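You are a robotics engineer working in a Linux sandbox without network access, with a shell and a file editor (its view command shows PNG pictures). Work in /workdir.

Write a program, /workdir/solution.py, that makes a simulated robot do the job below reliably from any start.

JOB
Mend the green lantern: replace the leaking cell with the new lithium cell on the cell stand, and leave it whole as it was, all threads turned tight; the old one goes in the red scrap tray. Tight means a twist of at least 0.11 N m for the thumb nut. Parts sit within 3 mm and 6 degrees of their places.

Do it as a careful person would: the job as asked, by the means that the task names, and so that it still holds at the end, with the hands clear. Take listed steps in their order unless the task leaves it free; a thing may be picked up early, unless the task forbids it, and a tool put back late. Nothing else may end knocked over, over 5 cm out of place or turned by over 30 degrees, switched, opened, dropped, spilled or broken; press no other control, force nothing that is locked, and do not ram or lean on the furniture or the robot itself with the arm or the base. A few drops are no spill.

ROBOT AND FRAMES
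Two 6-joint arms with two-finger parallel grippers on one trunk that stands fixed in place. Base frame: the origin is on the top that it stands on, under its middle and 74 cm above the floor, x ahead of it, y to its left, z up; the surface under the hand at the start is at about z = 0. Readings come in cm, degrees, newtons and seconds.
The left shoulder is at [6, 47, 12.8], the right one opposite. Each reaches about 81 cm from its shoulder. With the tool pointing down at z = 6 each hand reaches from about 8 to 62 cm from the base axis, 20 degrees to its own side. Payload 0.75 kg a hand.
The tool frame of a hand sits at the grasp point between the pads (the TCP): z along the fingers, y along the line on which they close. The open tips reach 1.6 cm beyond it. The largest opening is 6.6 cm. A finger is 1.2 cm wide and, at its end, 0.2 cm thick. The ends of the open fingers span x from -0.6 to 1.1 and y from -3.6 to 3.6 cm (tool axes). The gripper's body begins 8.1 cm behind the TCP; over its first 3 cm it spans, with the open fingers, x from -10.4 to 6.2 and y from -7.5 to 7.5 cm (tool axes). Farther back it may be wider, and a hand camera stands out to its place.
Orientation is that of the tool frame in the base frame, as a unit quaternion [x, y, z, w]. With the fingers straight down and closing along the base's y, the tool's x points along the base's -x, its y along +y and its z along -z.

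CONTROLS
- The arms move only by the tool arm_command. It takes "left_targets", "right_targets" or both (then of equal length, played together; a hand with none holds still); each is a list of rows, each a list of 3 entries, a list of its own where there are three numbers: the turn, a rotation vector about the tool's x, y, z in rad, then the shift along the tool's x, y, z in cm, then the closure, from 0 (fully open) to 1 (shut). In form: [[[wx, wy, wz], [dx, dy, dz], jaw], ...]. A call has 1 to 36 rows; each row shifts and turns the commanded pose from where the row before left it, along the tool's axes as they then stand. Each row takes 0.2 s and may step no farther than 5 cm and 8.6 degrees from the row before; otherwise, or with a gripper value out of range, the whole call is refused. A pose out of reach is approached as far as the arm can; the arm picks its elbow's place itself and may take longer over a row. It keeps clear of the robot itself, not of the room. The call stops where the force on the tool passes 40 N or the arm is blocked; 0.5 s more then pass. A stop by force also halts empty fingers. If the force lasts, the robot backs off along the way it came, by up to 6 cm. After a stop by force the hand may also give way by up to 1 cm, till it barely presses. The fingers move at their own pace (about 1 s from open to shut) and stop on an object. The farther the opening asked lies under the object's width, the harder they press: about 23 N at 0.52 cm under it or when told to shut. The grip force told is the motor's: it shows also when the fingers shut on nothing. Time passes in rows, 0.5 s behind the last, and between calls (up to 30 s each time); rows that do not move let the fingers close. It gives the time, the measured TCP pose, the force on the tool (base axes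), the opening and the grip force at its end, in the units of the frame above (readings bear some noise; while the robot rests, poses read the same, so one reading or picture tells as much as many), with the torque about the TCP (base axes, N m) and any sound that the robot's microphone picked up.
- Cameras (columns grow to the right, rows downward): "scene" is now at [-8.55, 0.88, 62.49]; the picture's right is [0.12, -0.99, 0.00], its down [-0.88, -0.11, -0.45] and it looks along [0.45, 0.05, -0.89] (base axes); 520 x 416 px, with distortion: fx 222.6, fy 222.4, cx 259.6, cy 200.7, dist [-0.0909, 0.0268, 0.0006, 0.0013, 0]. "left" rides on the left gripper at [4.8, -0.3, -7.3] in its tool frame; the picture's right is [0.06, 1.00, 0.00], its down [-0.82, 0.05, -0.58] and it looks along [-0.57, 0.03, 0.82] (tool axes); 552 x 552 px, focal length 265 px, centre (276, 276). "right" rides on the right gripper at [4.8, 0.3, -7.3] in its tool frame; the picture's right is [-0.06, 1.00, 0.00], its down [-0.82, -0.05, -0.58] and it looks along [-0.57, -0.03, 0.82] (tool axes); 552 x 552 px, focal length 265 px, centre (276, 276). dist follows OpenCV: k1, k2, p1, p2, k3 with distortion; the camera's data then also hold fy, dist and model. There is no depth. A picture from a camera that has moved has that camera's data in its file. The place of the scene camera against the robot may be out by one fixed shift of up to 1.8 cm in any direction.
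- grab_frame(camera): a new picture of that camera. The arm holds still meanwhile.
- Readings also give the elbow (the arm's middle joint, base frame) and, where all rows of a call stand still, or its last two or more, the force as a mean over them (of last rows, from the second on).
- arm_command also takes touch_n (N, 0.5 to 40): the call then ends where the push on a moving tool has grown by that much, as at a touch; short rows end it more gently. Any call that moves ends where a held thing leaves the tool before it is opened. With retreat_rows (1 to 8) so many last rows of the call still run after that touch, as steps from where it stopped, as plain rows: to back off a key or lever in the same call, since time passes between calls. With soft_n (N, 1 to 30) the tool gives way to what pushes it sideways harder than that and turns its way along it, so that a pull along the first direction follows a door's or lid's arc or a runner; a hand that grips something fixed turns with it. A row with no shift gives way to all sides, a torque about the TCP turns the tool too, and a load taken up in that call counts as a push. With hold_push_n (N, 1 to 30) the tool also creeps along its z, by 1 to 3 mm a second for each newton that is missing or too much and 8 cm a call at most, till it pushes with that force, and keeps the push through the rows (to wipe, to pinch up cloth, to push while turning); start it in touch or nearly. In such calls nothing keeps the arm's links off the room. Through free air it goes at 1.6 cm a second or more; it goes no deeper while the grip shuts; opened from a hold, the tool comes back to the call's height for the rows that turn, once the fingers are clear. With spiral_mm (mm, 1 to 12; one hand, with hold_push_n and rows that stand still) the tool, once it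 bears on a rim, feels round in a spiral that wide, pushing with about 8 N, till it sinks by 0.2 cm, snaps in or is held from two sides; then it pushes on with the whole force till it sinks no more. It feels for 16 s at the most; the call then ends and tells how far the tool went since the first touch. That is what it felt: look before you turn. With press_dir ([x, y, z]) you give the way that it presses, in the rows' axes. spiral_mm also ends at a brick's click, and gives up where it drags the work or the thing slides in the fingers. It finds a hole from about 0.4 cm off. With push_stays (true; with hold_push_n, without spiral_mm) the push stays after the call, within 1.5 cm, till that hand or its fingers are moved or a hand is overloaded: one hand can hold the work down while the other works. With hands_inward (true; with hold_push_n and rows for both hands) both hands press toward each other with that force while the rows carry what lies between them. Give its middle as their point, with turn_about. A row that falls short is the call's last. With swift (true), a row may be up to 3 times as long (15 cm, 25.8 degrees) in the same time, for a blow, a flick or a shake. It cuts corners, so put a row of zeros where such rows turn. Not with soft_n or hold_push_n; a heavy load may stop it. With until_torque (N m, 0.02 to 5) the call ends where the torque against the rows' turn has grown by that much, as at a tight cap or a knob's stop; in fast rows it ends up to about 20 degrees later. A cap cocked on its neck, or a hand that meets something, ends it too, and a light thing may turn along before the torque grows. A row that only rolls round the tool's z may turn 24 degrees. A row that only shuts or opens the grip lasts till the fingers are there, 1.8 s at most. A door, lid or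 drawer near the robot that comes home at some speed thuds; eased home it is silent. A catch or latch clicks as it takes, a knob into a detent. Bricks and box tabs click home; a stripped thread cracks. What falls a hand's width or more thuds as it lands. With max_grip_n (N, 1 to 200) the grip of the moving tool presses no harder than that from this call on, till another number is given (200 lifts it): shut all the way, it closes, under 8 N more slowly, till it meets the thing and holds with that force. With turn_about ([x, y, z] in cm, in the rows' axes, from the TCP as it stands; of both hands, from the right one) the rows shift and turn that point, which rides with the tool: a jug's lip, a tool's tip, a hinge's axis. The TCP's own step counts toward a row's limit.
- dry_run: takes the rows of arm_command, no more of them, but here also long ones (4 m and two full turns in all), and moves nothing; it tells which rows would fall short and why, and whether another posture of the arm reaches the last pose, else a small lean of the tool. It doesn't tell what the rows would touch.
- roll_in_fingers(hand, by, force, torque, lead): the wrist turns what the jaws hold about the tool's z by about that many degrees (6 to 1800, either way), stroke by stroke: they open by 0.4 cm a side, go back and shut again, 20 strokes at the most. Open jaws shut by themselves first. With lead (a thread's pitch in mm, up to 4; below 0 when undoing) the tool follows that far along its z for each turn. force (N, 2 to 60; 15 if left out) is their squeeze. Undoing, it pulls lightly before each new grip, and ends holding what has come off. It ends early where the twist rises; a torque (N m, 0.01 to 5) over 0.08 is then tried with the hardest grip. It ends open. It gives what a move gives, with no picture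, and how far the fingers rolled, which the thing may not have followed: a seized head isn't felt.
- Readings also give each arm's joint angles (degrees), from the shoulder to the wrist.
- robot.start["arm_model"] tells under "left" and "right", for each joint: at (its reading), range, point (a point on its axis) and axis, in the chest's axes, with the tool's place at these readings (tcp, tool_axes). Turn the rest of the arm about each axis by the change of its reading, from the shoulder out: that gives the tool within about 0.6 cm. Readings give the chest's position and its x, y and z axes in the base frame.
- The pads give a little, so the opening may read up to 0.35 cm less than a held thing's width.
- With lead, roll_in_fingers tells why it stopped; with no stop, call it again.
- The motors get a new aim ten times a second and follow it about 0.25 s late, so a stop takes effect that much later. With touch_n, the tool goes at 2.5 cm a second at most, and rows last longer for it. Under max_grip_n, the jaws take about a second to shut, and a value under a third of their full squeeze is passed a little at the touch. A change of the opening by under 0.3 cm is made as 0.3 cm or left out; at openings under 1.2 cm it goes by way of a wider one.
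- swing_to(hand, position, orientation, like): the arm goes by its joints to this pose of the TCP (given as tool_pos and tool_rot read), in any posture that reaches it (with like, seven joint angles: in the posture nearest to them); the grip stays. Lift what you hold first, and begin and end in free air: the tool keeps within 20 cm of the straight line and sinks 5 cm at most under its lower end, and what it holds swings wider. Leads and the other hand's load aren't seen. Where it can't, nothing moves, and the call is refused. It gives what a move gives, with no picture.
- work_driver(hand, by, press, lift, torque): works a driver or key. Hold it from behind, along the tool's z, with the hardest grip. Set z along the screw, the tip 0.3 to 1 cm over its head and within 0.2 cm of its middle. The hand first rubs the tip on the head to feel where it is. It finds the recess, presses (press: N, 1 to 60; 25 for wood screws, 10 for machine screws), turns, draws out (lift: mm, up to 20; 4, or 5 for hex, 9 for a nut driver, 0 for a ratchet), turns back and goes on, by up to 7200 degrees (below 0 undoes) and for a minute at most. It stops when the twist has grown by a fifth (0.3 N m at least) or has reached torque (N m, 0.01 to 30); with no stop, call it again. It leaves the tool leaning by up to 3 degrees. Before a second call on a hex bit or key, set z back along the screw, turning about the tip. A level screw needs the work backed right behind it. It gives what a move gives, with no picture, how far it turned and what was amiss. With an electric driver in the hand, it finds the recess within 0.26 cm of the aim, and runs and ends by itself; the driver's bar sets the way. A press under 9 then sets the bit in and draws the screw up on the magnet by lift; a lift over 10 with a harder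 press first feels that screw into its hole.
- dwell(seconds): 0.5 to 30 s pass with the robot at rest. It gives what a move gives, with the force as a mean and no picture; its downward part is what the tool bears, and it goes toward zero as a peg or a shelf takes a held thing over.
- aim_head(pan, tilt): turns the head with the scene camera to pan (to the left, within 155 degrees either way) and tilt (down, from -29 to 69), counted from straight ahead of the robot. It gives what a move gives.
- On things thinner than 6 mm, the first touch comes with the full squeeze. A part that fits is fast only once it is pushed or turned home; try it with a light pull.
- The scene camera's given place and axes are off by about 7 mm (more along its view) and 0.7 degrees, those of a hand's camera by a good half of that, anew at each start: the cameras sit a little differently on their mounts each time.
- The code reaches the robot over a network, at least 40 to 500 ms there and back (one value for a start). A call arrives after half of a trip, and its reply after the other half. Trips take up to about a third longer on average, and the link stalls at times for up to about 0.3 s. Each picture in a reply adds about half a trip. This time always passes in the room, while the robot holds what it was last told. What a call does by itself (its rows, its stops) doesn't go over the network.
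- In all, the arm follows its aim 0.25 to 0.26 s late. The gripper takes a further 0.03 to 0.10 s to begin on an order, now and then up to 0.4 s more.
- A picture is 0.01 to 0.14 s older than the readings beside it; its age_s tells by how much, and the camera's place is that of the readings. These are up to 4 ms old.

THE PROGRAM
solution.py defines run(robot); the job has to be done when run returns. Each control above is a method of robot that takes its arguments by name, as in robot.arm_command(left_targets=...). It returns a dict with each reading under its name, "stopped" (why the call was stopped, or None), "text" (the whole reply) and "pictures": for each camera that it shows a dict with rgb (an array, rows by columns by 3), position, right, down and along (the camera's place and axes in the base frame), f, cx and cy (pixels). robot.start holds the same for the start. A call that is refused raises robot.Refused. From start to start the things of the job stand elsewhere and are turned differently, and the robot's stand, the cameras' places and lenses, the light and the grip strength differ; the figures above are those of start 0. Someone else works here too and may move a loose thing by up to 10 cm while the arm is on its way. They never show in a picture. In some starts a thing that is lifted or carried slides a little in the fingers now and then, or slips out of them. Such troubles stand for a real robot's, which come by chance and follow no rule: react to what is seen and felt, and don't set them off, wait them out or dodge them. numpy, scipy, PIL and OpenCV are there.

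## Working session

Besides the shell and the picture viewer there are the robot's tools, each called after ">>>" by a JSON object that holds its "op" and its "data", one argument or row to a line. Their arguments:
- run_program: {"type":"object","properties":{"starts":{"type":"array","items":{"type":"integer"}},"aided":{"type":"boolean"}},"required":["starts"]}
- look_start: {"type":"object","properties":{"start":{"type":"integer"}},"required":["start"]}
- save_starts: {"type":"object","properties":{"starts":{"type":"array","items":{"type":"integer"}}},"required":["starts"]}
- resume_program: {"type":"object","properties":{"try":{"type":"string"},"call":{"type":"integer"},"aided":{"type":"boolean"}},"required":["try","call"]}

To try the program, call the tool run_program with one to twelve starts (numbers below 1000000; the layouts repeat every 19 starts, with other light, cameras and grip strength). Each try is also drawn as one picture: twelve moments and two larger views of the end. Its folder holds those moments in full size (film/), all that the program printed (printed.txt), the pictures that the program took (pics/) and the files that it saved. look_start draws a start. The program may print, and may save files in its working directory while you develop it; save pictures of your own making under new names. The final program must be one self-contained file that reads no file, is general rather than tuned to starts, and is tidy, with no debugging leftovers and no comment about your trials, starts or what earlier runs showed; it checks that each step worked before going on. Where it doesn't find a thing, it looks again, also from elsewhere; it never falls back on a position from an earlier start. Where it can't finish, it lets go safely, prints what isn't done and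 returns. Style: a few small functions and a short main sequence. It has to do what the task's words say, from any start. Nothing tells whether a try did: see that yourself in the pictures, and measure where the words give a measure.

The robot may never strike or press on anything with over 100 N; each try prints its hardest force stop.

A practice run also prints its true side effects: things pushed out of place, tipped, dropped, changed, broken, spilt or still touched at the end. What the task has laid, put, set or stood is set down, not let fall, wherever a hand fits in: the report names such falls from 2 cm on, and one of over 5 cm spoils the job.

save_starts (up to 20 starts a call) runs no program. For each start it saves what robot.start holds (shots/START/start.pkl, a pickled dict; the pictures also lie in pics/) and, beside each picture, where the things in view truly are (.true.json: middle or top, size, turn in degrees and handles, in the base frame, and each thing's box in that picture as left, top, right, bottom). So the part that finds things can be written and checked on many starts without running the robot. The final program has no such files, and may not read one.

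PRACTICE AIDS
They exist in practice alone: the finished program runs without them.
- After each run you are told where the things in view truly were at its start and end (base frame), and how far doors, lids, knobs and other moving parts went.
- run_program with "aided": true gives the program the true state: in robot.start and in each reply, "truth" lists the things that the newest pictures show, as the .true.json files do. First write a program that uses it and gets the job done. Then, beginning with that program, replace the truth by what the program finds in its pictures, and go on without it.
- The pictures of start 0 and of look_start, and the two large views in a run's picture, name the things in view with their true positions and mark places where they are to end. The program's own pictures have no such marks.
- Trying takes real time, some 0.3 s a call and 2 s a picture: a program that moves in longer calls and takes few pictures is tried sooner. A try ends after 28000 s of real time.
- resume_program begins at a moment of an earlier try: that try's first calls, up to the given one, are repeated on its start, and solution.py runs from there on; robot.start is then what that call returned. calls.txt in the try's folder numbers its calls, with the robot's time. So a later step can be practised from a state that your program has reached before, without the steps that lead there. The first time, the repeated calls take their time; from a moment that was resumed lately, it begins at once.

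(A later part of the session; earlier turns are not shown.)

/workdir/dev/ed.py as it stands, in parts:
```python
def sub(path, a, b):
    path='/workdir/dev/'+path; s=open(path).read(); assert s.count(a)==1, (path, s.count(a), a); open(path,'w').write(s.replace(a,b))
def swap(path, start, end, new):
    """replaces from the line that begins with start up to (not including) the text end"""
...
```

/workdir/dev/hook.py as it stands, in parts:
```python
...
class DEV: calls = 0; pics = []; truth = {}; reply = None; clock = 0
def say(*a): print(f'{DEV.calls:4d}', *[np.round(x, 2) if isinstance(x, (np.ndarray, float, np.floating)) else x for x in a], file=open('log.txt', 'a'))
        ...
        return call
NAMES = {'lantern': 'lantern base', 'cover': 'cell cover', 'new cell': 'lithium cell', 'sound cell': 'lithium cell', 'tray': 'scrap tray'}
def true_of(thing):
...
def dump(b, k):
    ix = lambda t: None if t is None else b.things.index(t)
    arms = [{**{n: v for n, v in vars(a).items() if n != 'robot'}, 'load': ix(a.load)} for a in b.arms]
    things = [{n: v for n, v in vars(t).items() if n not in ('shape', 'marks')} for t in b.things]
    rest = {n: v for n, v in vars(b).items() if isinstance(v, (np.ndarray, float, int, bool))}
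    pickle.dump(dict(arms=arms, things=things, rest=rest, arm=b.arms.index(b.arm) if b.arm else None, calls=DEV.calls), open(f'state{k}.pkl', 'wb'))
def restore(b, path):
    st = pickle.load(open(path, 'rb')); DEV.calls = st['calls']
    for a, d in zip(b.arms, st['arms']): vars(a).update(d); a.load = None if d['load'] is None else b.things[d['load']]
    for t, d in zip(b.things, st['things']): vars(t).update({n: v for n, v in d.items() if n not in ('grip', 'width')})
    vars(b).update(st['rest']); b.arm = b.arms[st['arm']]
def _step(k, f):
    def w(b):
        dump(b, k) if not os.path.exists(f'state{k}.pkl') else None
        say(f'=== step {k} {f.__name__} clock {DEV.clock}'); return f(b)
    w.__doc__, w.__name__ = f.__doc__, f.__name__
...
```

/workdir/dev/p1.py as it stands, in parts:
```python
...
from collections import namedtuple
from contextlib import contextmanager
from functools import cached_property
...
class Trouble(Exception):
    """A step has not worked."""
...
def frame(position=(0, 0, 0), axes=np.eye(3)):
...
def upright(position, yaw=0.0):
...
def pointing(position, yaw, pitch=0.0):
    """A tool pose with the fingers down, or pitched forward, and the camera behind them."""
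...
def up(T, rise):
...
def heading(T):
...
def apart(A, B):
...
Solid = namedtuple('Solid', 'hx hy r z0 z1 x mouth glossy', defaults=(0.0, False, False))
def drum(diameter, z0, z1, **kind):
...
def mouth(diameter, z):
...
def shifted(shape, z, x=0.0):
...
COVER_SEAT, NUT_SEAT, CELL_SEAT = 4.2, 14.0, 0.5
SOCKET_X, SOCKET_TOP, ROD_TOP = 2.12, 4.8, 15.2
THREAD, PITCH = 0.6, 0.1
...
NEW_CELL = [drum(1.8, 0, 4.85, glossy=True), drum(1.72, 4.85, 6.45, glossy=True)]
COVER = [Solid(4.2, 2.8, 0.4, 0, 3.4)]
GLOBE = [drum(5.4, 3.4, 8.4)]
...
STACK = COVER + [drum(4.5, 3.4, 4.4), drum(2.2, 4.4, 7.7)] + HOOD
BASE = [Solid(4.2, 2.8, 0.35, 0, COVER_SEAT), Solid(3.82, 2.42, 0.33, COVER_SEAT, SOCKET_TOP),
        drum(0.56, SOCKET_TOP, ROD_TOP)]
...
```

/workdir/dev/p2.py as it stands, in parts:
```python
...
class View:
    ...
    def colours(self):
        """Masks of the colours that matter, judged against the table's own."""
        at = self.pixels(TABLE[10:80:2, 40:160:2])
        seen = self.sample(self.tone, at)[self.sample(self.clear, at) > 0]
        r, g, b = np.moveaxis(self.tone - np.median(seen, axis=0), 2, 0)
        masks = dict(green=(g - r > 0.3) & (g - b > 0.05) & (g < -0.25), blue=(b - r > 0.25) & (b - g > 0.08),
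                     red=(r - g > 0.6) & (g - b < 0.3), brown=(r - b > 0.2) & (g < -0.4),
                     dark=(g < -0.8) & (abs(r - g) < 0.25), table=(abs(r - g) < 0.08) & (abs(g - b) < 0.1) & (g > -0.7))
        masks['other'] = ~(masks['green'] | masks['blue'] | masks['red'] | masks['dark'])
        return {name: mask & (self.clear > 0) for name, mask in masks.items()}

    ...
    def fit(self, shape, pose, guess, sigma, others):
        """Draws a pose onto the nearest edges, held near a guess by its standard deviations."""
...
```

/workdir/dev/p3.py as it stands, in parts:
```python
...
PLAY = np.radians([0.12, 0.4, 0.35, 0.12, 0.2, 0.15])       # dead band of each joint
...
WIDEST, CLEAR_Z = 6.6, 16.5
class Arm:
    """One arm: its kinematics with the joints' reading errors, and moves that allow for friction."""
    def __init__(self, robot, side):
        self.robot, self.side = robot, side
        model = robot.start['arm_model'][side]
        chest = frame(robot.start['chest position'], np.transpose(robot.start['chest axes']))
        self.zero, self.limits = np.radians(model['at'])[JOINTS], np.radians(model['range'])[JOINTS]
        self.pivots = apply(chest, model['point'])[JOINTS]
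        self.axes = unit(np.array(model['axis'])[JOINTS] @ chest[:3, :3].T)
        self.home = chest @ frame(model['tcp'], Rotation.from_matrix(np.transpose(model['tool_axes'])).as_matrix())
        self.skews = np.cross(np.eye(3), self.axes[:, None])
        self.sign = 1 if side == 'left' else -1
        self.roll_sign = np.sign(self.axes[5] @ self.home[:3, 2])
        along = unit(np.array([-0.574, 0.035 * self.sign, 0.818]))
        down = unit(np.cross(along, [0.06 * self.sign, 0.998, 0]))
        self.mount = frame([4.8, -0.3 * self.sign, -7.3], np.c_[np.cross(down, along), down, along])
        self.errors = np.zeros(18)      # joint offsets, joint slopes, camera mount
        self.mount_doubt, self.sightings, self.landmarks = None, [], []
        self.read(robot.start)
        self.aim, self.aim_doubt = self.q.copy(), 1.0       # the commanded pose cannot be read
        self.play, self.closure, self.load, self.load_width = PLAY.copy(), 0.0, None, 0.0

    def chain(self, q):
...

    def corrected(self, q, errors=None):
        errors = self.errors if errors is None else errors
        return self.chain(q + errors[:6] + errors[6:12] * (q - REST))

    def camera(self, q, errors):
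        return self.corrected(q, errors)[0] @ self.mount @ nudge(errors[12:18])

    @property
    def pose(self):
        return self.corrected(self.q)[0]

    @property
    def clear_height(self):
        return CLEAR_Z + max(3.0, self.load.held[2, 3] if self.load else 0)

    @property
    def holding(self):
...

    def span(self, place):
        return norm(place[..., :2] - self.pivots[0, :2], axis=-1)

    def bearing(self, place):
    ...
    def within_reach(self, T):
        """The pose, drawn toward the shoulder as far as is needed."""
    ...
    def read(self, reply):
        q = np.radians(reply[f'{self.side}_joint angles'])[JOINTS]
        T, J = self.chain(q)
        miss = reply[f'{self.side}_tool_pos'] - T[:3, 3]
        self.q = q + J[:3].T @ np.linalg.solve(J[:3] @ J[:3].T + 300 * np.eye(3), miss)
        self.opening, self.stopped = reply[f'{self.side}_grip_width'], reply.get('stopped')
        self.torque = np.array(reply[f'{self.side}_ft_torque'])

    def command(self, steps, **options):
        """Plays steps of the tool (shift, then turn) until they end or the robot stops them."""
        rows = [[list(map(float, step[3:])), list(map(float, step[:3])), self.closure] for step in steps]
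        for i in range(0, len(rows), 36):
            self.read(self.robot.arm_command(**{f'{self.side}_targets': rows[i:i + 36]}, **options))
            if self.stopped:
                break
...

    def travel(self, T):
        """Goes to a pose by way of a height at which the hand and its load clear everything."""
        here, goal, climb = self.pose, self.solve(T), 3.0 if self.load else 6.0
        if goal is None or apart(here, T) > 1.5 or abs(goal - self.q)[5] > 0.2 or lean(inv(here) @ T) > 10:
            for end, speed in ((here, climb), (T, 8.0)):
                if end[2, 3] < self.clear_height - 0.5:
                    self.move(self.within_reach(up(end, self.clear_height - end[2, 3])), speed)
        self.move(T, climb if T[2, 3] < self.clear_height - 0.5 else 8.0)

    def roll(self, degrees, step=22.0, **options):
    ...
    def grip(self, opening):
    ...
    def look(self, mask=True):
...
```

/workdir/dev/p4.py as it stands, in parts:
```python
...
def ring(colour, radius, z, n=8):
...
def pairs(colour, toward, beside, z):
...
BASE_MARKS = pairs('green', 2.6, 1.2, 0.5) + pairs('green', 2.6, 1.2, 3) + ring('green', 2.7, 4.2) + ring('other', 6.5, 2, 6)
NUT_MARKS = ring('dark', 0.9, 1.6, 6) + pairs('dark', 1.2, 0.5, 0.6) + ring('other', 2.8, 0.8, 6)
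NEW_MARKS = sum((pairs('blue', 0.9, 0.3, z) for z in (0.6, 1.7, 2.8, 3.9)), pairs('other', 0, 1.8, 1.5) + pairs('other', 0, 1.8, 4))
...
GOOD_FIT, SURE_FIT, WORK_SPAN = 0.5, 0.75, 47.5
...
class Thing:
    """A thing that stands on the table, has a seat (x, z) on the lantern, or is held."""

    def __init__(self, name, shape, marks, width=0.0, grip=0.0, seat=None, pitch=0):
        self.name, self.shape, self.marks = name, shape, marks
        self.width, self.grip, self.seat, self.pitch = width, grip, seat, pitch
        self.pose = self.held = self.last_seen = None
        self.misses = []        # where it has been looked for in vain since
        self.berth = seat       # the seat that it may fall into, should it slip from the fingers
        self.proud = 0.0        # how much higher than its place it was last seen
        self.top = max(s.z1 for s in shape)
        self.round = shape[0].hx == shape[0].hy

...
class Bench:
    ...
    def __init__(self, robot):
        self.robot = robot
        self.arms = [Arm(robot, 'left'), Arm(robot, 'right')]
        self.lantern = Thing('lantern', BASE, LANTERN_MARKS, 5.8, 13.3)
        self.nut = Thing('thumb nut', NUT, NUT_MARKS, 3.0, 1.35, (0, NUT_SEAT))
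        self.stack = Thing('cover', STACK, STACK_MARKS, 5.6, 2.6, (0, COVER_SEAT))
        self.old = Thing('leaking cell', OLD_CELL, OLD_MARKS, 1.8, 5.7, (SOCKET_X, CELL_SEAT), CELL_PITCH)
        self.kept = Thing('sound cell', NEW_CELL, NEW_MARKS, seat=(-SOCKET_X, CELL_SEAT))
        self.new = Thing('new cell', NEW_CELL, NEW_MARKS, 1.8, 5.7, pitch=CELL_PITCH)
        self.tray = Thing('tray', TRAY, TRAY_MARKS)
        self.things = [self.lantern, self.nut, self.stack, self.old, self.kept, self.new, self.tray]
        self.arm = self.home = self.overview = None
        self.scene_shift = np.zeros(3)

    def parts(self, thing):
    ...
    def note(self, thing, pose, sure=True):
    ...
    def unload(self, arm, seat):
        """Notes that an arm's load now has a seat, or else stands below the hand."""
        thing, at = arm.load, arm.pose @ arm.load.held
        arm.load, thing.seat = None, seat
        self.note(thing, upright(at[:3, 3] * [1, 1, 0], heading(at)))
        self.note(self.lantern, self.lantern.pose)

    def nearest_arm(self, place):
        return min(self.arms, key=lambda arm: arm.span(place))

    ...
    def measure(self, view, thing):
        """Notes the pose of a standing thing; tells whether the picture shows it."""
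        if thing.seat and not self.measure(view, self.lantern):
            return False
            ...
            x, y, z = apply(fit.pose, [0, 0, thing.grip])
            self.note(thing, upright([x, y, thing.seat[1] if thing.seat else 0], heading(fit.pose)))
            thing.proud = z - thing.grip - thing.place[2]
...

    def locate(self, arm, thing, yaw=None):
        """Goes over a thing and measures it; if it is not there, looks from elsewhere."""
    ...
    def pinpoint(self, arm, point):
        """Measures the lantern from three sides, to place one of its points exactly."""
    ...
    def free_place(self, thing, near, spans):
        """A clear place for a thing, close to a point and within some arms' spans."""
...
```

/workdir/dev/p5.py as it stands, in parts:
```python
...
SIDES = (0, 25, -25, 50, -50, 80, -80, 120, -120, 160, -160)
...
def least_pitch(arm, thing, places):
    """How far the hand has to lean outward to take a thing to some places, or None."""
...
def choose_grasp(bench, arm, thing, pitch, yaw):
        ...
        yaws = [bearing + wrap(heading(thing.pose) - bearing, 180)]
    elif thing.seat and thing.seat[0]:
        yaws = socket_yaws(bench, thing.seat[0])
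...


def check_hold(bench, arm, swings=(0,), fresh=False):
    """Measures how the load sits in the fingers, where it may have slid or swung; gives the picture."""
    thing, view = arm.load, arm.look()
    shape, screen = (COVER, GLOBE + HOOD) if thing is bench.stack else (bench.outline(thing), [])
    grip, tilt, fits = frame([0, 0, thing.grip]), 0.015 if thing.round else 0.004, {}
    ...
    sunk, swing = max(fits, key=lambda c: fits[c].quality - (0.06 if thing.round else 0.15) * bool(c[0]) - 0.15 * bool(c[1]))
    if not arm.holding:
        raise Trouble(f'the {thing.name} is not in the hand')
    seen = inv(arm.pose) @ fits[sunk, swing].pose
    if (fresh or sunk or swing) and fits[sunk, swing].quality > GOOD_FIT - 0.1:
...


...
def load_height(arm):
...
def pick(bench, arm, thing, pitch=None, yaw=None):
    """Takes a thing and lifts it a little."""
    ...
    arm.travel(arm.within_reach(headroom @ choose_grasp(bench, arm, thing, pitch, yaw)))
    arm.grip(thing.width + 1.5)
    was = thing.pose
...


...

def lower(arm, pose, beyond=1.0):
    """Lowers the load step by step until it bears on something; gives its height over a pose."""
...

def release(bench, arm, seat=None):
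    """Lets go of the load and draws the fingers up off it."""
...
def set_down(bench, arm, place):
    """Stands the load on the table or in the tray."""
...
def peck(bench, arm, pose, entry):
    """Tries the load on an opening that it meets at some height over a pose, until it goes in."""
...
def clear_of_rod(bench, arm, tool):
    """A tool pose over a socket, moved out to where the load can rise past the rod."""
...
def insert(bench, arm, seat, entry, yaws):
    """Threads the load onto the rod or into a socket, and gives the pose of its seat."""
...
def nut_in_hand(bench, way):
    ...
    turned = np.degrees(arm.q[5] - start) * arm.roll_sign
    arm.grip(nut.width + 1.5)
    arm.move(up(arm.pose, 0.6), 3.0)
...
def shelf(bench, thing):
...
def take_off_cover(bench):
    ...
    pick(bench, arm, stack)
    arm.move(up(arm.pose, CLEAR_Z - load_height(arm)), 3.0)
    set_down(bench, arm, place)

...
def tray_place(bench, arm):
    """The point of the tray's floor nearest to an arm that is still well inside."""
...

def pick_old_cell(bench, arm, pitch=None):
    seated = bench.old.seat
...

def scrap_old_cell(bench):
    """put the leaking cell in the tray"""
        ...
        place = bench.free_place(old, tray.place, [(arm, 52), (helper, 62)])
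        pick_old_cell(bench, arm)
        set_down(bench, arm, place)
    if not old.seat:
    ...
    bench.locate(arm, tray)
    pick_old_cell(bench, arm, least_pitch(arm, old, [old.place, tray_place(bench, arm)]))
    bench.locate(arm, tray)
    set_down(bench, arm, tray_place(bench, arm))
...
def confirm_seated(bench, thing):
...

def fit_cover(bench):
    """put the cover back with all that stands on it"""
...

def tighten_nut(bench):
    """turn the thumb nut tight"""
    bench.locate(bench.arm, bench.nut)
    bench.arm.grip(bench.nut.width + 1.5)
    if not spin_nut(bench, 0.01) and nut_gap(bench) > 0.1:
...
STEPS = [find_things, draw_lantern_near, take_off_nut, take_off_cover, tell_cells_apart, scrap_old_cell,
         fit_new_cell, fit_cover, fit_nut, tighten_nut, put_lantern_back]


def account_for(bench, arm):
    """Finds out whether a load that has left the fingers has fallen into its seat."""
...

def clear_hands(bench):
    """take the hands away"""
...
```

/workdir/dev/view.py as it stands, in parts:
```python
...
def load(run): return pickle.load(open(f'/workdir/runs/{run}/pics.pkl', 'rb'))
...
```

View /tmp/a.png

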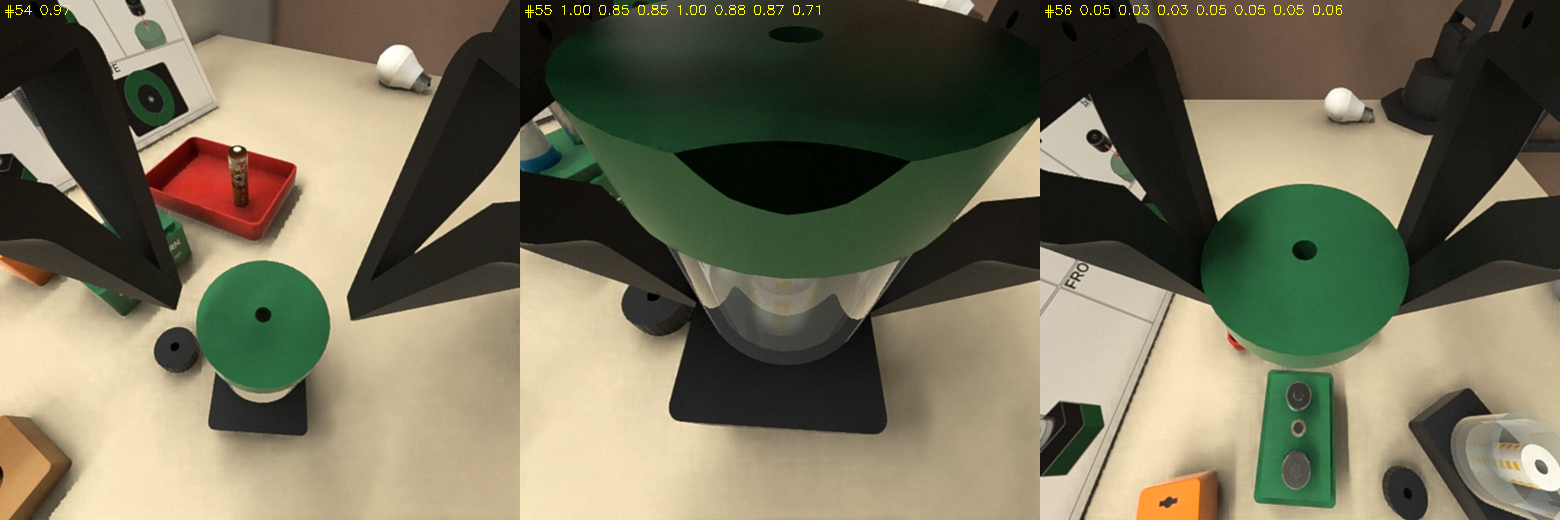

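```bash
cd /workdir && cp -r dev /tmp/dev_bak_032 && cat > /tmp/e2.py <<'E'
import sys; sys.path.insert(0,'/workdir/dev')
from ed import *
swap('p1.py', "COVER = [Solid(", "BASE = [", '''COVER, DISC, GLOBE = [Solid(4.2, 2.8, 0.4, 0, 3.4)], [drum(4.5, 3.4, 4.4)], [drum(5.4, 3.4, 8.4)]
TOWER, TOWER_REST = [drum(2.2, 0, 3.3), mouth(0.7, 3.3)], 4.4
HOOD, HOOD_REST = [drum(5.8, 0.6, 2.0), mouth(0.72, 2.0)], 7.8
STACK = COVER + DISC + shifted(TOWER, TOWER_REST) + shifted(HOOD, HOOD_REST)
''')
# arms
swap('p3.py', "    @property\n    def holding(self):", "    def span(", "")
sub('p3.py', """        self.read(robot.start)
        self.aim, self.aim_doubt = self.q.copy(), 1.0       # the commanded pose cannot be read
        self.play, self.closure, self.load, self.load_width = PLAY.copy(), 0.0, None, 0.0
""", """        self.load, self.load_width, self.slipped = None, 0.0, False
        self.read(robot.start)
        self.aim, self.aim_doubt = self.q.copy(), 1.0       # the commanded pose cannot be read
        self.play, self.closure = PLAY.copy(), 0.0
""")
sub('p3.py', """        self.torque = np.array(reply[f'{self.side}_ft_torque'])
""", """        self.torque = np.array(reply[f'{self.side}_ft_torque'])
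        if self.load and (abs(self.opening - self.load_width) > 0.25 or 'left the tool' in (self.stopped or '')):
            self.slipped = True

    def require_hold(self):
        if self.slipped:
            raise Trouble(f'the {self.load.name} has slipped from the fingers')
""")
sub('p3.py', """            self.aim, self.aim_doubt = self.q.copy(), 1.0
        if self.stopped and""", """            self.aim, self.aim_doubt = self.q.copy(), 1.0
        self.require_hold()
        if self.stopped and""")
sub('p3.py', """    def travel(self, T):""", '''    def hoist(self, T, speed=3.0):
        """Goes up or down; with a load of loose parts in stages, so that a slip is noticed at once."""
        rise = T[2, 3] - self.pose[2, 3]
        stages = int(abs(rise) / 1.5) + 1 if self.load and self.load.loose else 1
        for left in reversed(range(stages)):
            self.move(up(T, -rise * left / stages), speed)

    def travel(self, T):''')
sub('p3.py', """            for end, speed in ((here, climb), (T, 8.0)):
                if end[2, 3] < self.clear_height - 0.5:
                    self.move(self.within_reach(up(end, self.clear_height - end[2, 3])), speed)
        self.move(T, climb if T[2, 3] < self.clear_height - 0.5 else 8.0)
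""", """            for end, go, speed in ((here, self.hoist, climb), (T, self.move, 8.0)):
                if end[2, 3] < self.clear_height - 0.5:
                    go(self.within_reach(up(end, self.clear_height - end[2, 3])), speed)
        self.hoist(T, climb) if T[2, 3] < self.clear_height - 0.5 else self.move(T, 8.0)
""")
# things
sub('p2.py', "dark=(g < -0.8) & (abs(r - g) < 0.25), table", "dark=(g < -0.8) & (abs(r - g) < 0.25), white=(g > 0) & (b - r > 0.06),\n                     table")
sub('p4.py', "NUT_MARKS =", """COVER_MARKS = sum((pairs('dark', 2.8, 1.2, z) for z in (0.4, 1.6, 2.8)), ring('other', 7, 2, 4))
HOOD_MARKS = ring('green', 2.2, 2) + ring('table', 5, 1, 6)
TOWER_MARKS = ring('white', 0.75, 3.3, 6) + pairs('table', 0, 2, 3.3)
NUT_MARKS =""")
sub('p4.py', "seat=None, pitch=0):", "seat=None, pitch=0, spread=1.5, loose=False):")
sub('p4.py', """self.seat, self.pitch = width, grip, seat, pitch
""", """self.seat, self.pitch = width, grip, seat, pitch
        self.opening, self.loose = width + spread, loose
""")
sub('p4.py', "5.6, 2.6, (0, COVER_SEAT))\n", """5.6, 2.6, (0, COVER_SEAT), loose=True)
        self.tower = Thing('diode tower', TOWER, TOWER_MARKS, 2.2, 3.2, spread=0.6)
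        self.hood = Thing('hood', HOOD, HOOD_MARKS, 5.8, 1.3)
        self.riders = {self.hood: HOOD_REST, self.tower: TOWER_REST}      # heights in the stack
""")
sub('p4.py', "        self.scene_shift = np.zeros(3)\n", "        self.scene_shift, self.shaken = np.zeros(3), False\n")
sub('p4.py', "arm.load, thing.seat = None, seat\n", "arm.load, arm.slipped, thing.seat = None, False, seat\n")
sub('p4.py', """    def nearest_arm(""", '''    def detach(self, part):
        """From now on a part that has ridden on the cover is a thing of its own."""
        stack, rest = self.stack, self.riders[part]
        if part not in self.things:
            self.things.append(part)
            stack.shape, stack.marks = [s for s in stack.shape if s not in shifted(part.shape, rest)], COVER_MARKS
            self.note(part, up(stack.pose, rest))

    def nearest_arm(''')
sub('p4.py', "thing.seat[1] if thing.seat else 0], heading(fit.pose)))", "thing.place[2] if thing.seat or z > thing.grip + 2 else 0], heading(fit.pose)))")
# handling
sub('p5.py', "(COVER, GLOBE + HOOD) if", "(COVER, GLOBE + shifted(HOOD, HOOD_REST)) if")
sub('p5.py', """    if not arm.holding:
        raise Trouble(f'the {thing.name} is not in the hand')
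""", """    if thing.loose and fits[sunk, swing].quality < GOOD_FIT + 0.1:
        arm.slipped = True
    arm.require_hold()
""")
sub('p5.py', """    elif thing.seat and thing.seat[0]:""", """    elif thing is bench.tower and apart(thing.pose, bench.stack.pose) < 2:
        yaws = np.degrees(np.arctan2(*(thing.place - bench.stack.place)[1::-1])) + np.array(SIDES[:5])
    elif thing.seat and thing.seat[0]:""")
s=open('/workdir/dev/p5.py').read()
s=s.replace("arm.grip(thing.width + 1.5)","arm.grip(thing.opening)").replace("grip(nut.width + 1.5)","grip(nut.opening)").replace("grip(bench.nut.width + 1.5)","grip(bench.nut.opening)")
s=s.replace("    arm.move(up(arm.pose, CLEAR_Z - load_height(arm)), 3.0)\n    set_down","    lift_clear(bench, arm)\n    set_down").replace("        arm.move(up(arm.pose, CLEAR_Z - load_height(arm)), 3.0)\n","        lift_clear(bench, arm)\n")
open('/workdir/dev/p5.py','w').write(s)
sub('p5.py', "def lower(arm, pose", '''def lift_clear(bench, arm):
    """Takes the load straight up, or a cell out of its socket and away from the rod."""
    cell = arm.load.pitch and apart(arm.pose, bench.lantern.pose) < 4
    arm.hoist(up(arm.pose, max(0.0, (SOCKET_TOP + 3 if arm.load.pitch else CLEAR_Z) - load_height(arm))))
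    arm.move(clear_of_rod(bench, arm, arm.pose)) if cell else check_hold(bench, arm)


def lower(arm, pose''')
swap('p5.py', "def pick_old_cell(", "def scrap_old_cell", "")
sub('p5.py', "        pick_old_cell(bench, arm)\n", "        pick(bench, arm, old)\n        lift_clear(bench, arm)\n")
sub('p5.py', "    pick_old_cell(bench, arm, least_pitch(arm, old, [old.place, tray_place(bench, arm)]))\n", "    pick(bench, arm, old, least_pitch(arm, old, [old.place, tray_place(bench, arm)]))\n    lift_clear(bench, arm)\n")
swap('p5.py', "def fit_cover(bench):", "def tighten_nut", '''def strip_cover(bench):
    """Takes hood and tower off a cover that has had a fall, as their holes no longer line up."""
    arm, stack = bench.arm, bench.stack
    for part in bench.riders:
        bench.locate(arm, stack)
        bench.detach(part)
        if part.place[2] > 2 and not part.seat:
            place = shelf(bench, part)
            pick(bench, arm, part)
            lift_clear(bench, arm)
            set_down(bench, arm, place)


def fit_cover(bench):
    """put the cover back with all that stands on it"""
    arm, stack, seat = bench.arm, bench.stack, (0, COVER_SEAT)
    if bench.shaken and not stack.seat:
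        strip_cover(bench)
    if not stack.seat or stack.proud > 0.3:
        bench.pinpoint(arm, [0, 0, ROD_TOP])
        pick(bench, arm, stack)
        lift_clear(bench, arm)
        pose = insert(bench, arm, seat, 7.9, heading(bench.lantern.pose) + np.array([0, 180]))
        if lower(arm, up(pose, 1.4), 0.0) > 0.7:
            raise Trouble('the cover sticks on the rod')
        peck(bench, arm, pose, SOCKET_TOP - COVER_SEAT)
        release(bench, arm, seat)
    confirm_seated(bench, stack)


def thread_on(bench, thing, height):
    """Puts a round part on the rod, down to some height."""
    arm, seat = bench.arm, (0, height)
    if not thing.seat or thing.proud > 0.3:
        bench.pinpoint(arm, [0, 0, ROD_TOP])
        pick(bench, arm, thing)
        pose = insert(bench, arm, seat, ROD_TOP - height, [arm.bearing(bench.lantern.place) - heading(inv(thing.held))])
        if thing is not bench.nut:
            lower(arm, pose, 0.6)
        release(bench, arm, seat)
    confirm_seated(bench, thing)


def fit_loose_parts(bench):
    """put back what has come off the cover"""
    for part in (bench.tower, bench.hood):
        if part in bench.things and not bench.hood.seat:
            thread_on(bench, part, COVER_SEAT + bench.riders[part])


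def fit_nut(bench):
    """put the thumb nut on the rod"""
    thread_on(bench, bench.nut, NUT_SEAT + THREAD)


''')
sub('p5.py', "fit_new_cell, fit_cover, fit_nut,", "fit_new_cell, fit_cover, fit_loose_parts, fit_nut,")
swap('p5.py', "def account_for(", "def clear_hands", '''def lay_aside(bench, arm):
    lift_clear(bench, arm)
    set_down(bench, arm, bench.free_place(arm.load, arm.pose[:3, 3], [(arm, WORK_SPAN)]))


def draw_back(arm):
    arm.grip(max(arm.opening, arm.load_width) + 1.5)
    arm.move(arm.within_reach(up(arm.pose, max(0.0, arm.clear_height - arm.pose[2, 3]))), 4.0)


def account_for(bench, arm):
    """Finds out where a load that has slipped has gone. Of the stack, the hood or the globe stays in the fingers."""
    thing, at, hood = arm.load, arm.pose @ arm.load.held, bench.hood
    over_seat = thing.berth and apart(at, bench.lantern.pose @ frame([thing.berth[0], 0, 0])) < 1
    bench.unload(arm, thing.berth if over_seat else None)
    if thing.loose and hood not in bench.things and arm.opening > arm.load_width - 0.25:
        bench.detach(hood)
        arm.load, arm.load_width, hood.held = hood, arm.opening, thing.held @ frame([0, 0, thing.grip + 0.4])
        lay_aside(bench, arm)
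    elif thing.loose and arm.opening > 4:
        arm.move(up(arm.pose, -1.5), 2.0, free=False)
    draw_back(arm)
    if over_seat:
        arm.travel(arm.within_reach(pointing([*at[:2, 3], arm.clear_height], arm.bearing(at[:3, 3]))))
        if not (bench.measure(arm.look(), thing) or bench.measure(arm.look(), thing)):
            thing.seat = None
            bench.note(thing, upright(at[:3, 3] * [1, 1, 0]))
    bench.shaken |= thing.loose and not thing.seat


def free_hands(bench):
    """Stands down what the hands hold, and takes them up."""
    for arm in bench.arms:
        if arm.load:
            with suppress(Trouble):
                check_hold(bench, arm)
            account_for(bench, arm) if arm.slipped else lay_aside(bench, arm)
        draw_back(arm)


''')
sub('p1.py', "import contextmanager", "import contextmanager, suppress")
# harness
sub('hook.py', "'tray': 'scrap tray'}", "'tray': 'scrap tray', 'hood': 'lantern hood'}")
sub('hook.py', "    ix = lambda t: None if t is None else b.things.index(t)\n", "    allt = b.things[:7] + [b.tower, b.hood]\n    ix = lambda t: None if t is None else allt.index(t)\n")
sub('hook.py', "if n not in ('shape', 'marks')} for t in b.things]", "if n not in ('shape', 'marks')} for t in allt]")
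sub('hook.py', "rest=rest, arm=", "rest=rest, loose=[ix(t) for t in b.things[7:]], arm=")
sub('hook.py', "    for a, d in zip(b.arms, st['arms']): vars(a).update(d); a.load = None if d['load'] is None else b.things[d['load']]\n    for t, d in zip(b.things, st['things']): vars(t).update({n: v for n, v in d.items() if n not in ('grip', 'width')})",
 "    allt = b.things + [b.tower, b.hood]; b.stack.pose = np.eye(4)\n    for k in st.get('loose', []): b.detach(allt[k])\n    for a, d in zip(b.arms, st['arms']): vars(a).update(d); a.load = None if d['load'] is None else allt[d['load']]\n    for t, d in zip(allt, st['things']): vars(t).update({n: v for n, v in d.items() if n not in ('grip', 'width', 'opening')})")
E
python3 /tmp/e2.py && cat > dev/x_drop.py <<'E'
# injects one drop: DROP = (thing name, step function name, load height, rising?)
def _inject(table):
    state = dict(done=False)
    move = Arm.move
    def moved(s, T, speed=12.0, free=True):
        z0 = s.pose[2, 3]
        move(s, T, speed, free)
        key = round(float(s.robot.start['left_tool_pos'][0]) * 100 + float(s.robot.start['right_tool_pos'][1]) * 100) % len(table)
        name, step, height, rising = table[key]
        if not state['done'] and s.load and s.load.name == name and DEV.step == step and (s.pose[2, 3] > z0 + 0.3 if rising else s.pose[2, 3] < z0 - 0.3):
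            if (load_height(s) > height) == rising:
                state['done'] = True
                say('INJECT', name, step, load_height(s)); print('inject', name, step, round(load_height(s), 1), rising)
                for jaw in (1 - (s.load.width + 0.12) / 6.6, 1 - (s.load.width + 0.12) / 6.6, 1.0):
                    s.read(s.robot.arm_command(**{f'{s.side}_targets': [[[0, 0, 0], [0, 0, 0], jaw]]}))
                s.require_hold()
    Arm.move = moved
_inject([('cover', 'fit_cover', 3, True), ('cover', 'fit_cover', 9, True), ('cover', 'fit_cover', 14, True),
         ('cover', 'take_off_cover', 12, False), ('cover', 'take_off_cover', 5, False), ('cover', 'take_off_cover', 11, True), ('cover', 'take_off_cover', 8, True)])
E
python3 - <<'E'
import sys; sys.path.insert(0,'/workdir/dev')
from ed import *
sub('hook.py', "        say(f'=== step {k}", "        DEV.step = f.__name__; say(f'=== step {k}")
E
dev/mk.sh "" "" dev/x_drop.py; grep -n "holding" dev/*.py
```

```text
(no output)
```

>>> {"op": "run_program", "data": {
  "starts": [57,58,59,60,61,62],
  "aided": true
}}

```text
start 57: the program ran to its end; ended at 1811 s after 822 calls; force stops 1, the hardest at 44 N; side effects: ln globe is still touched; picture: runs/033_start57/film.png
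truly, at the start (base frame, cm): lantern base middle [29.8, 1.1, 7.6], turned -91.0 degrees; lithium cell middle [32.4, 14.2, 3.3], turned -135.0 degrees; cell cover middle [29.8, 1.1, 5.9], turned -91.0 degrees; reflector disc middle [29.8, 1.1, 8.1], turned -91.0 degrees; lantern globe middle [29.8, 1.1, 10.1], turned -91.0 degrees; lantern hood middle [29.8, 1.1, 13.0], turned -91.0 degrees; thumb nut middle [29.8, 1.1, 14.8], turned -91.0 degrees; red scrap tray top [32.5, -25.0, 0.4], turned -90.0 degrees; scrap tray middle [32.5, -25.0, 1.4], turned -90.0 degrees; cell stand middle [32.0, 25.0, 1.0], turned -90.0 degrees; travel adapter middle [45.0, 12.0, 2.3], turned -82.0 degrees; leaflet middle [63.1, -7.1, 13.3], turned -91.0 degrees
truly, at the end (base frame, cm): lantern base middle [27.2, 6.2, 7.6], turned -65.0 degrees; cell cover middle [27.2, 6.2, 5.9], turned -65.0 degrees; reflector disc middle [27.2, 6.2, 8.1], turned -58.0 degrees; diode tower middle [27.3, 6.3, 10.3], turned -19.0 degrees; lantern globe middle [30.4, 46.6, 22.0], turned -45.0 degrees; lantern hood middle [23.5, 27.2, 1.0], turned -48.0 degrees; thumb nut middle [19.8, 19.8, 0.8], turned -129.0 degrees; leaking cell middle [31.9, -27.9, 3.7], turned 61.0 degrees; red scrap tray top [32.5, -25.0, 0.4], turned -90.0 degrees; light bulb middle [25.0, -48.0, 2.9], turned -8.0 degrees; cell stand middle [32.0, 25.0, 1.0], turned -90.0 degrees; scrap tray middle [32.5, -25.0, 1.4], turned -90.0 degrees; travel adapter middle [45.0, 12.0, 2.3], turned -82.0 degrees
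inject cover fit_cover 15.1 True
Trying to put the cover back with all that stands on it: the cover has slipped from the fingers.
Trying to put back what has come off the cover: the left arm was stopped: stopped in row 14 (left hand): the force on the tool passed its limit at 44 N (the readings are from after the stop); the commanded pose is now the measured one.
Trying to put back what has come off the cover: the lantern is nowhere to be seen.
Trying to put back what has come off the cover: the lantern is nowhere to be seen.
Trying to put back what has come off the cover: the lantern is nowhere to be seen.
Not done: put back what has come off the cover; put the thumb nut on the rod; turn the thumb nut tight; stand the lantern where it was.

start 58: the program ran to its end; ended at 622 s after 301 calls; force stops 3, the hardest at 51 N; side effects: none; picture: runs/033_start58/film.png
truly, at the start (base frame, cm): lantern base middle [26.8, 8.4, 7.6], turned -51.0 degrees; lithium cell middle [24.6, 18.1, 3.3], turned -48.0 degrees; cell cover middle [26.8, 8.4, 5.9], turned -51.0 degrees; reflector disc middle [26.8, 8.4, 8.1], turned -51.0 degrees; diode tower middle [26.8, 8.4, 10.3], turned -51.0 degrees; lantern globe middle [26.8, 8.4, 10.1], turned -51.0 degrees; lantern hood middle [26.8, 8.4, 13.0], turned -51.0 degrees; thumb nut middle [26.8, 8.4, 14.8], turned -51.0 degrees; red scrap tray top [34.0, -9.5, 0.4], turned 58.0 degrees; cell stand middle [32.0, 25.0, 1.0], turned -90.0 degrees; scrap tray middle [34.0, -9.5, 1.4], turned 58.0 degrees; travel adapter middle [45.0, 12.0, 2.3], turned -82.0 degrees; leaflet middle [60.3, 11.9, 13.3], turned -86.0 degrees
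truly, at the end (base frame, cm): lantern base middle [26.8, 6.5, 7.6], turned -23.0 degrees; lithium cell middle [24.6, 18.1, 3.3], turned -48.0 degrees; cell cover middle [26.8, 6.5, 5.9], turned -23.0 degrees; reflector disc middle [26.8, 6.5, 8.1], turned -28.0 degrees; diode tower middle [26.9, 6.6, 10.3], turned 1.0 degrees; lantern globe middle [27.3, 7.4, 10.7], turned -22.0 degrees; lantern hood middle [13.4, 11.2, 1.0], turned -130.0 degrees; thumb nut middle [20.0, 21.3, 0.8], turned -35.0 degrees; red scrap tray top [34.0, -9.5, 0.4], turned 58.0 degrees; light bulb middle [25.0, -48.0, 2.9], turned -8.0 degrees; cell stand middle [32.0, 25.0, 1.0], turned -90.0 degrees; travel adapter middle [45.0, 12.0, 2.3], turned -82.0 degrees; scrap tray middle [34.0, -9.5, 1.4], turned 58.0 degrees
inject cover take_off_cover 11.1 True
Trying to lift off the cover with all that stands on it: the cover has slipped from the fingers.
Trying to lift off the cover with all that stands on it: the left arm was stopped: stopped in row 9 (left hand): the force on the tool passed its limit at 51 N (the readings are from after the stop); the commanded pose is now the measured one.
Trying to lift off the cover with all that stands on it: the left arm was stopped: stopped in row 7 (left hand): the force on the tool passed its limit at 46 N (the readings are from after the stop); the commanded pose is now the measured one.
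Trying to lift off the cover with all that stands on it: the left arm was stopped: stopped in row 7 (left hand): the force on the tool passed its limit at 47 N (the readings are from after the stop); the commanded pose is now the measured one.
Not done: lift off the cover with all that stands on it; find the leaking cell; put the leaking cell in the tray; put the new cell in the lantern; put the cover back with all that stands on it; put back what has come off the cover; put the thumb nut on the rod; turn the thumb nut tight; stand the lantern where it was.

start 59: the program ran to its end; ended at 1686 s after 858 calls; force stops 1, the hardest at 45 N; side effects: none; picture: runs/033_start59/film.png
truly, at the start (base frame, cm): lantern base middle [32.6, 1.9, 7.6], turned -78.0 degrees; lithium cell middle [28.1, 12.1, 3.3], turned -43.0 degrees; cell cover middle [32.6, 1.9, 5.9], turned -78.0 degrees; reflector disc middle [32.6, 1.9, 8.1], turned -78.0 degrees; diode tower middle [32.6, 1.9, 10.3], turned -78.0 degrees; lantern globe middle [32.6, 1.9, 10.1], turned -78.0 degrees; lantern hood middle [32.6, 1.9, 13.0], turned -78.0 degrees; thumb nut middle [32.6, 1.9, 14.8], turned -78.0 degrees; red scrap tray top [32.5, -25.0, 0.4], turned -90.0 degrees; scrap tray middle [32.5, -25.0, 1.4], turned -90.0 degrees; travel adapter middle [45.0, 12.0, 2.3], turned -82.0 degrees; cell stand middle [32.0, 25.0, 1.0], turned -90.0 degrees; leaflet middle [60.2, -3.1, 13.3], turned -89.0 degrees; light bulb middle [25.0, -48.0, 2.9], turned -8.0 degrees
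truly, at the end (base frame, cm): lantern base middle [23.2, 4.0, 7.6], turned -65.0 degrees; cell cover middle [23.2, 4.0, 5.9], turned -65.0 degrees; reflector disc middle [24.2, 2.7, 9.8], turned -80.0 degrees; diode tower middle [23.2, 4.0, 13.5], turned -1.0 degrees; lantern globe middle [5.2, -12.3, 2.7], turned -157.0 degrees; lantern hood middle [22.0, 25.7, 1.0], turned -54.0 degrees; thumb nut middle [18.0, 18.3, 0.8], turned -116.0 degrees; leaking cell middle [31.6, -28.1, 3.7], turned 116.0 degrees; red scrap tray top [32.5, -25.0, 0.4], turned -90.0 degrees; light bulb middle [25.0, -48.0, 2.9], turned -8.0 degrees; scrap tray middle [32.5, -25.0, 1.4], turned -90.0 degrees; cell stand middle [32.0, 25.0, 1.0], turned -90.0 degrees; travel adapter middle [45.0, 12.0, 2.3], turned -82.0 degrees
inject cover fit_cover 9.2 True
Trying to put the cover back with all that stands on it: the cover has slipped from the fingers.
Trying to put the cover back with all that stands on it: the left arm was stopped: stopped in row 6 (left hand): the force on the tool passed its limit at 45 N (the readings are from after the stop); the commanded pose is now the measured one.
Trying to put back what has come off the cover: the lantern is nowhere to be seen.
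Trying to put back what has come off the cover: the lantern is nowhere to be seen.
Trying to put back what has come off the cover: the lantern is nowhere to be seen.
Trying to put back what has come off the cover: the lantern is nowhere to be seen.
Not done: put back what has come off the cover; put the thumb nut on the rod; turn the thumb nut tight; stand the lantern where it was.

start 60: the program ran to its end; ended at 1519 s after 771 calls; force stops 1, the hardest at 50 N; side effects: ln globe is still touched; picture: runs/033_start60/film.png
truly, at the start (base frame, cm): lantern base middle [20.2, 2.8, 7.6], turned -38.0 degrees; lithium cell middle [16.4, 14.7, 3.3], turned -63.0 degrees; cell cover middle [20.2, 2.8, 5.9], turned -38.0 degrees; reflector disc middle [20.2, 2.8, 8.1], turned -38.0 degrees; lantern globe middle [20.2, 2.8, 10.1], turned -38.0 degrees; lantern hood middle [20.2, 2.8, 13.0], turned -38.0 degrees; thumb nut middle [20.2, 2.8, 14.8], turned -38.0 degrees; red scrap tray top [39.3, -7.2, 0.4], turned -171.0 degrees; cell stand middle [32.0, 20.0, 1.0], turned -90.0 degrees; scrap tray middle [39.3, -7.2, 1.4], turned -171.0 degrees; travel adapter middle [45.0, 7.0, 2.3], turned -82.0 degrees; leaflet middle [60.8, -0.7, 13.3], turned -91.0 degrees
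truly, at the end (base frame, cm): lantern base middle [17.2, 0.9, 7.6], turned -57.0 degrees; cell cover middle [17.1, 1.0, 5.9], turned -57.0 degrees; reflector disc middle [17.1, 0.9, 8.1], turned -58.0 degrees; diode tower middle [17.1, 0.9, 10.3], turned -29.0 degrees; lantern globe middle [31.0, 46.8, 22.1], turned 31.0 degrees; lantern hood middle [10.2, 11.6, 1.0], turned -56.0 degrees; thumb nut middle [13.8, 19.4, 0.8], turned -59.0 degrees; leaking cell middle [36.5, -8.6, 3.7], turned 114.0 degrees; red scrap tray top [39.3, -7.2, 0.4], turned -171.0 degrees; light bulb middle [25.0, -53.0, 2.9], turned -8.0 degrees; cell stand middle [32.0, 20.0, 1.0], turned -90.0 degrees
inject cover fit_cover 3.1 True
Trying to put the cover back with all that stands on it: the cover has slipped from the fingers.
Trying to put back what has come off the cover: the left arm was stopped: stopped in row 14 (left hand): the force on the tool passed its limit at 50 N (the readings are from after the stop); the commanded pose is now the measured one.
Trying to put back what has come off the cover: the lantern is nowhere to be seen.
Trying to put back what has come off the cover: the lantern is nowhere to be seen.
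Trying to put back what has come off the cover: the lantern is nowhere to be seen.
Not done: put back what has come off the cover; put the thumb nut on the rod; turn the thumb nut tight; stand the lantern where it was.

start 61: the program ran to its end; ended at 1478 s after 749 calls; force stops 0; side effects: none; picture: runs/033_start61/film.png
truly, at the start (base frame, cm): lantern base middle [31.5, 8.9, 7.6], turned -136.0 degrees; lithium cell middle [29.8, 16.8, 3.3], turned -18.0 degrees; cell cover middle [31.5, 8.9, 5.9], turned -136.0 degrees; reflector disc middle [31.5, 8.9, 8.1], turned -136.0 degrees; diode tower middle [31.5, 8.9, 10.3], turned -136.0 degrees; lantern globe middle [31.5, 8.9, 10.1], turned -136.0 degrees; lantern hood middle [31.5, 8.9, 13.0], turned -136.0 degrees; thumb nut middle [31.5, 8.9, 14.8], turned -136.0 degrees; red scrap tray top [32.5, -25.0, 0.4], turned -90.0 degrees; cell stand middle [32.0, 25.0, 1.0], turned -90.0 degrees; travel adapter middle [45.0, 12.0, 2.3], turned -82.0 degrees; scrap tray middle [32.5, -25.0, 1.4], turned -90.0 degrees; leaflet middle [59.0, -5.3, 13.3], turned -92.0 degrees
truly, at the end (base frame, cm): lantern base middle [32.1, 7.8, 7.6], turned -125.0 degrees; cell cover middle [32.1, 7.7, 5.9], turned -125.0 degrees; reflector disc middle [31.3, 6.2, 9.7], turned -139.0 degrees; diode tower middle [32.1, 7.7, 14.2], turned -82.0 degrees; lantern globe middle [31.4, 6.4, 10.1], turned -125.0 degrees; lantern hood middle [42.7, 20.2, 1.0], turned -31.0 degrees; thumb nut middle [23.6, 20.9, 0.8], turned -167.0 degrees; leaking cell middle [31.7, -27.9, 3.7], turned 72.0 degrees; red scrap tray top [32.5, -25.0, 0.4], turned -90.0 degrees; light bulb middle [25.0, -48.0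, 2.9], turned -8.0 degrees; scrap tray middle [32.5, -25.0, 1.4], turned -90.0 degrees; cell stand middle [32.0, 25.0, 1.0], turned -90.0 degrees; travel adapter middle [45.0, 12.0, 2.3], turned -82.0 degrees
inject cover fit_cover 14.9 True
Trying to put the cover back with all that stands on it: the cover has slipped from the fingers.
Trying to put back what has come off the cover: the lantern has moved.
Trying to put back what has come off the cover: the lantern is nowhere to be seen.
Trying to put back what has come off the cover: the lantern has moved.
Trying to put back what has come off the cover: the lantern is nowhere to be seen.
Not done: put back what has come off the cover; put the thumb nut on the rod; turn the thumb nut tight; stand the lantern where it was.

start 62: the program ran to its end; ended at 1799 s after 839 calls; force stops 0; side effects: none; picture: runs/033_start62/film.png
truly, at the start (base frame, cm): lantern base middle [26.3, -6.7, 7.6], turned -95.0 degrees; lithium cell middle [34.4, -13.9, 3.3], turned 84.0 degrees; cell cover middle [26.3, -6.7, 5.9], turned -95.0 degrees; reflector disc middle [26.3, -6.7, 8.1], turned -95.0 degrees; lantern globe middle [26.3, -6.7, 10.1], turned -95.0 degrees; lantern hood middle [26.3, -6.7, 13.0], turned -95.0 degrees; thumb nut middle [26.3, -6.7, 14.8], turned -95.0 degrees; red scrap tray top [32.5, -30.0, 0.4], turned -90.0 degrees; scrap tray middle [32.5, -30.0, 1.4], turned -90.0 degrees; light bulb middle [25.0, -53.0, 2.9], turned -8.0 degrees; cell stand middle [32.0, 20.0, 1.0], turned -90.0 degrees; leaflet middle [60.9, -3.7, 13.3], turned -95.0 degrees
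truly, at the end (base frame, cm): lantern base middle [27.3, -5.2, 7.6], turned -94.0 degrees; cell cover middle [27.3, -5.2, 5.9], turned -94.0 degrees; reflector disc middle [27.3, -5.3, 8.1], turned -94.0 degrees; lantern globe middle [27.3, -5.2, 10.1], turned -95.0 degrees; lantern hood middle [27.2, -5.3, 13.0], turned -151.0 degrees; thumb nut middle [27.3, -5.2, 14.8], turned -150.0 degrees; leaking cell middle [31.6, -33.0, 3.7], turned -152.0 degrees; red scrap tray top [32.5, -30.0, 0.4], turned -90.0 degrees; light bulb middle [25.0, -53.0, 2.9], turned -8.0 degrees; scrap tray middle [32.5, -30.0, 1.4], turned -90.0 degrees; cell stand middle [32.0, 20.0, 1.0], turned -90.0 degrees
inject cover fit_cover 14.9 True
Trying to put the cover back with all that stands on it: the cover has slipped from the fingers.
The lantern is mended.
```

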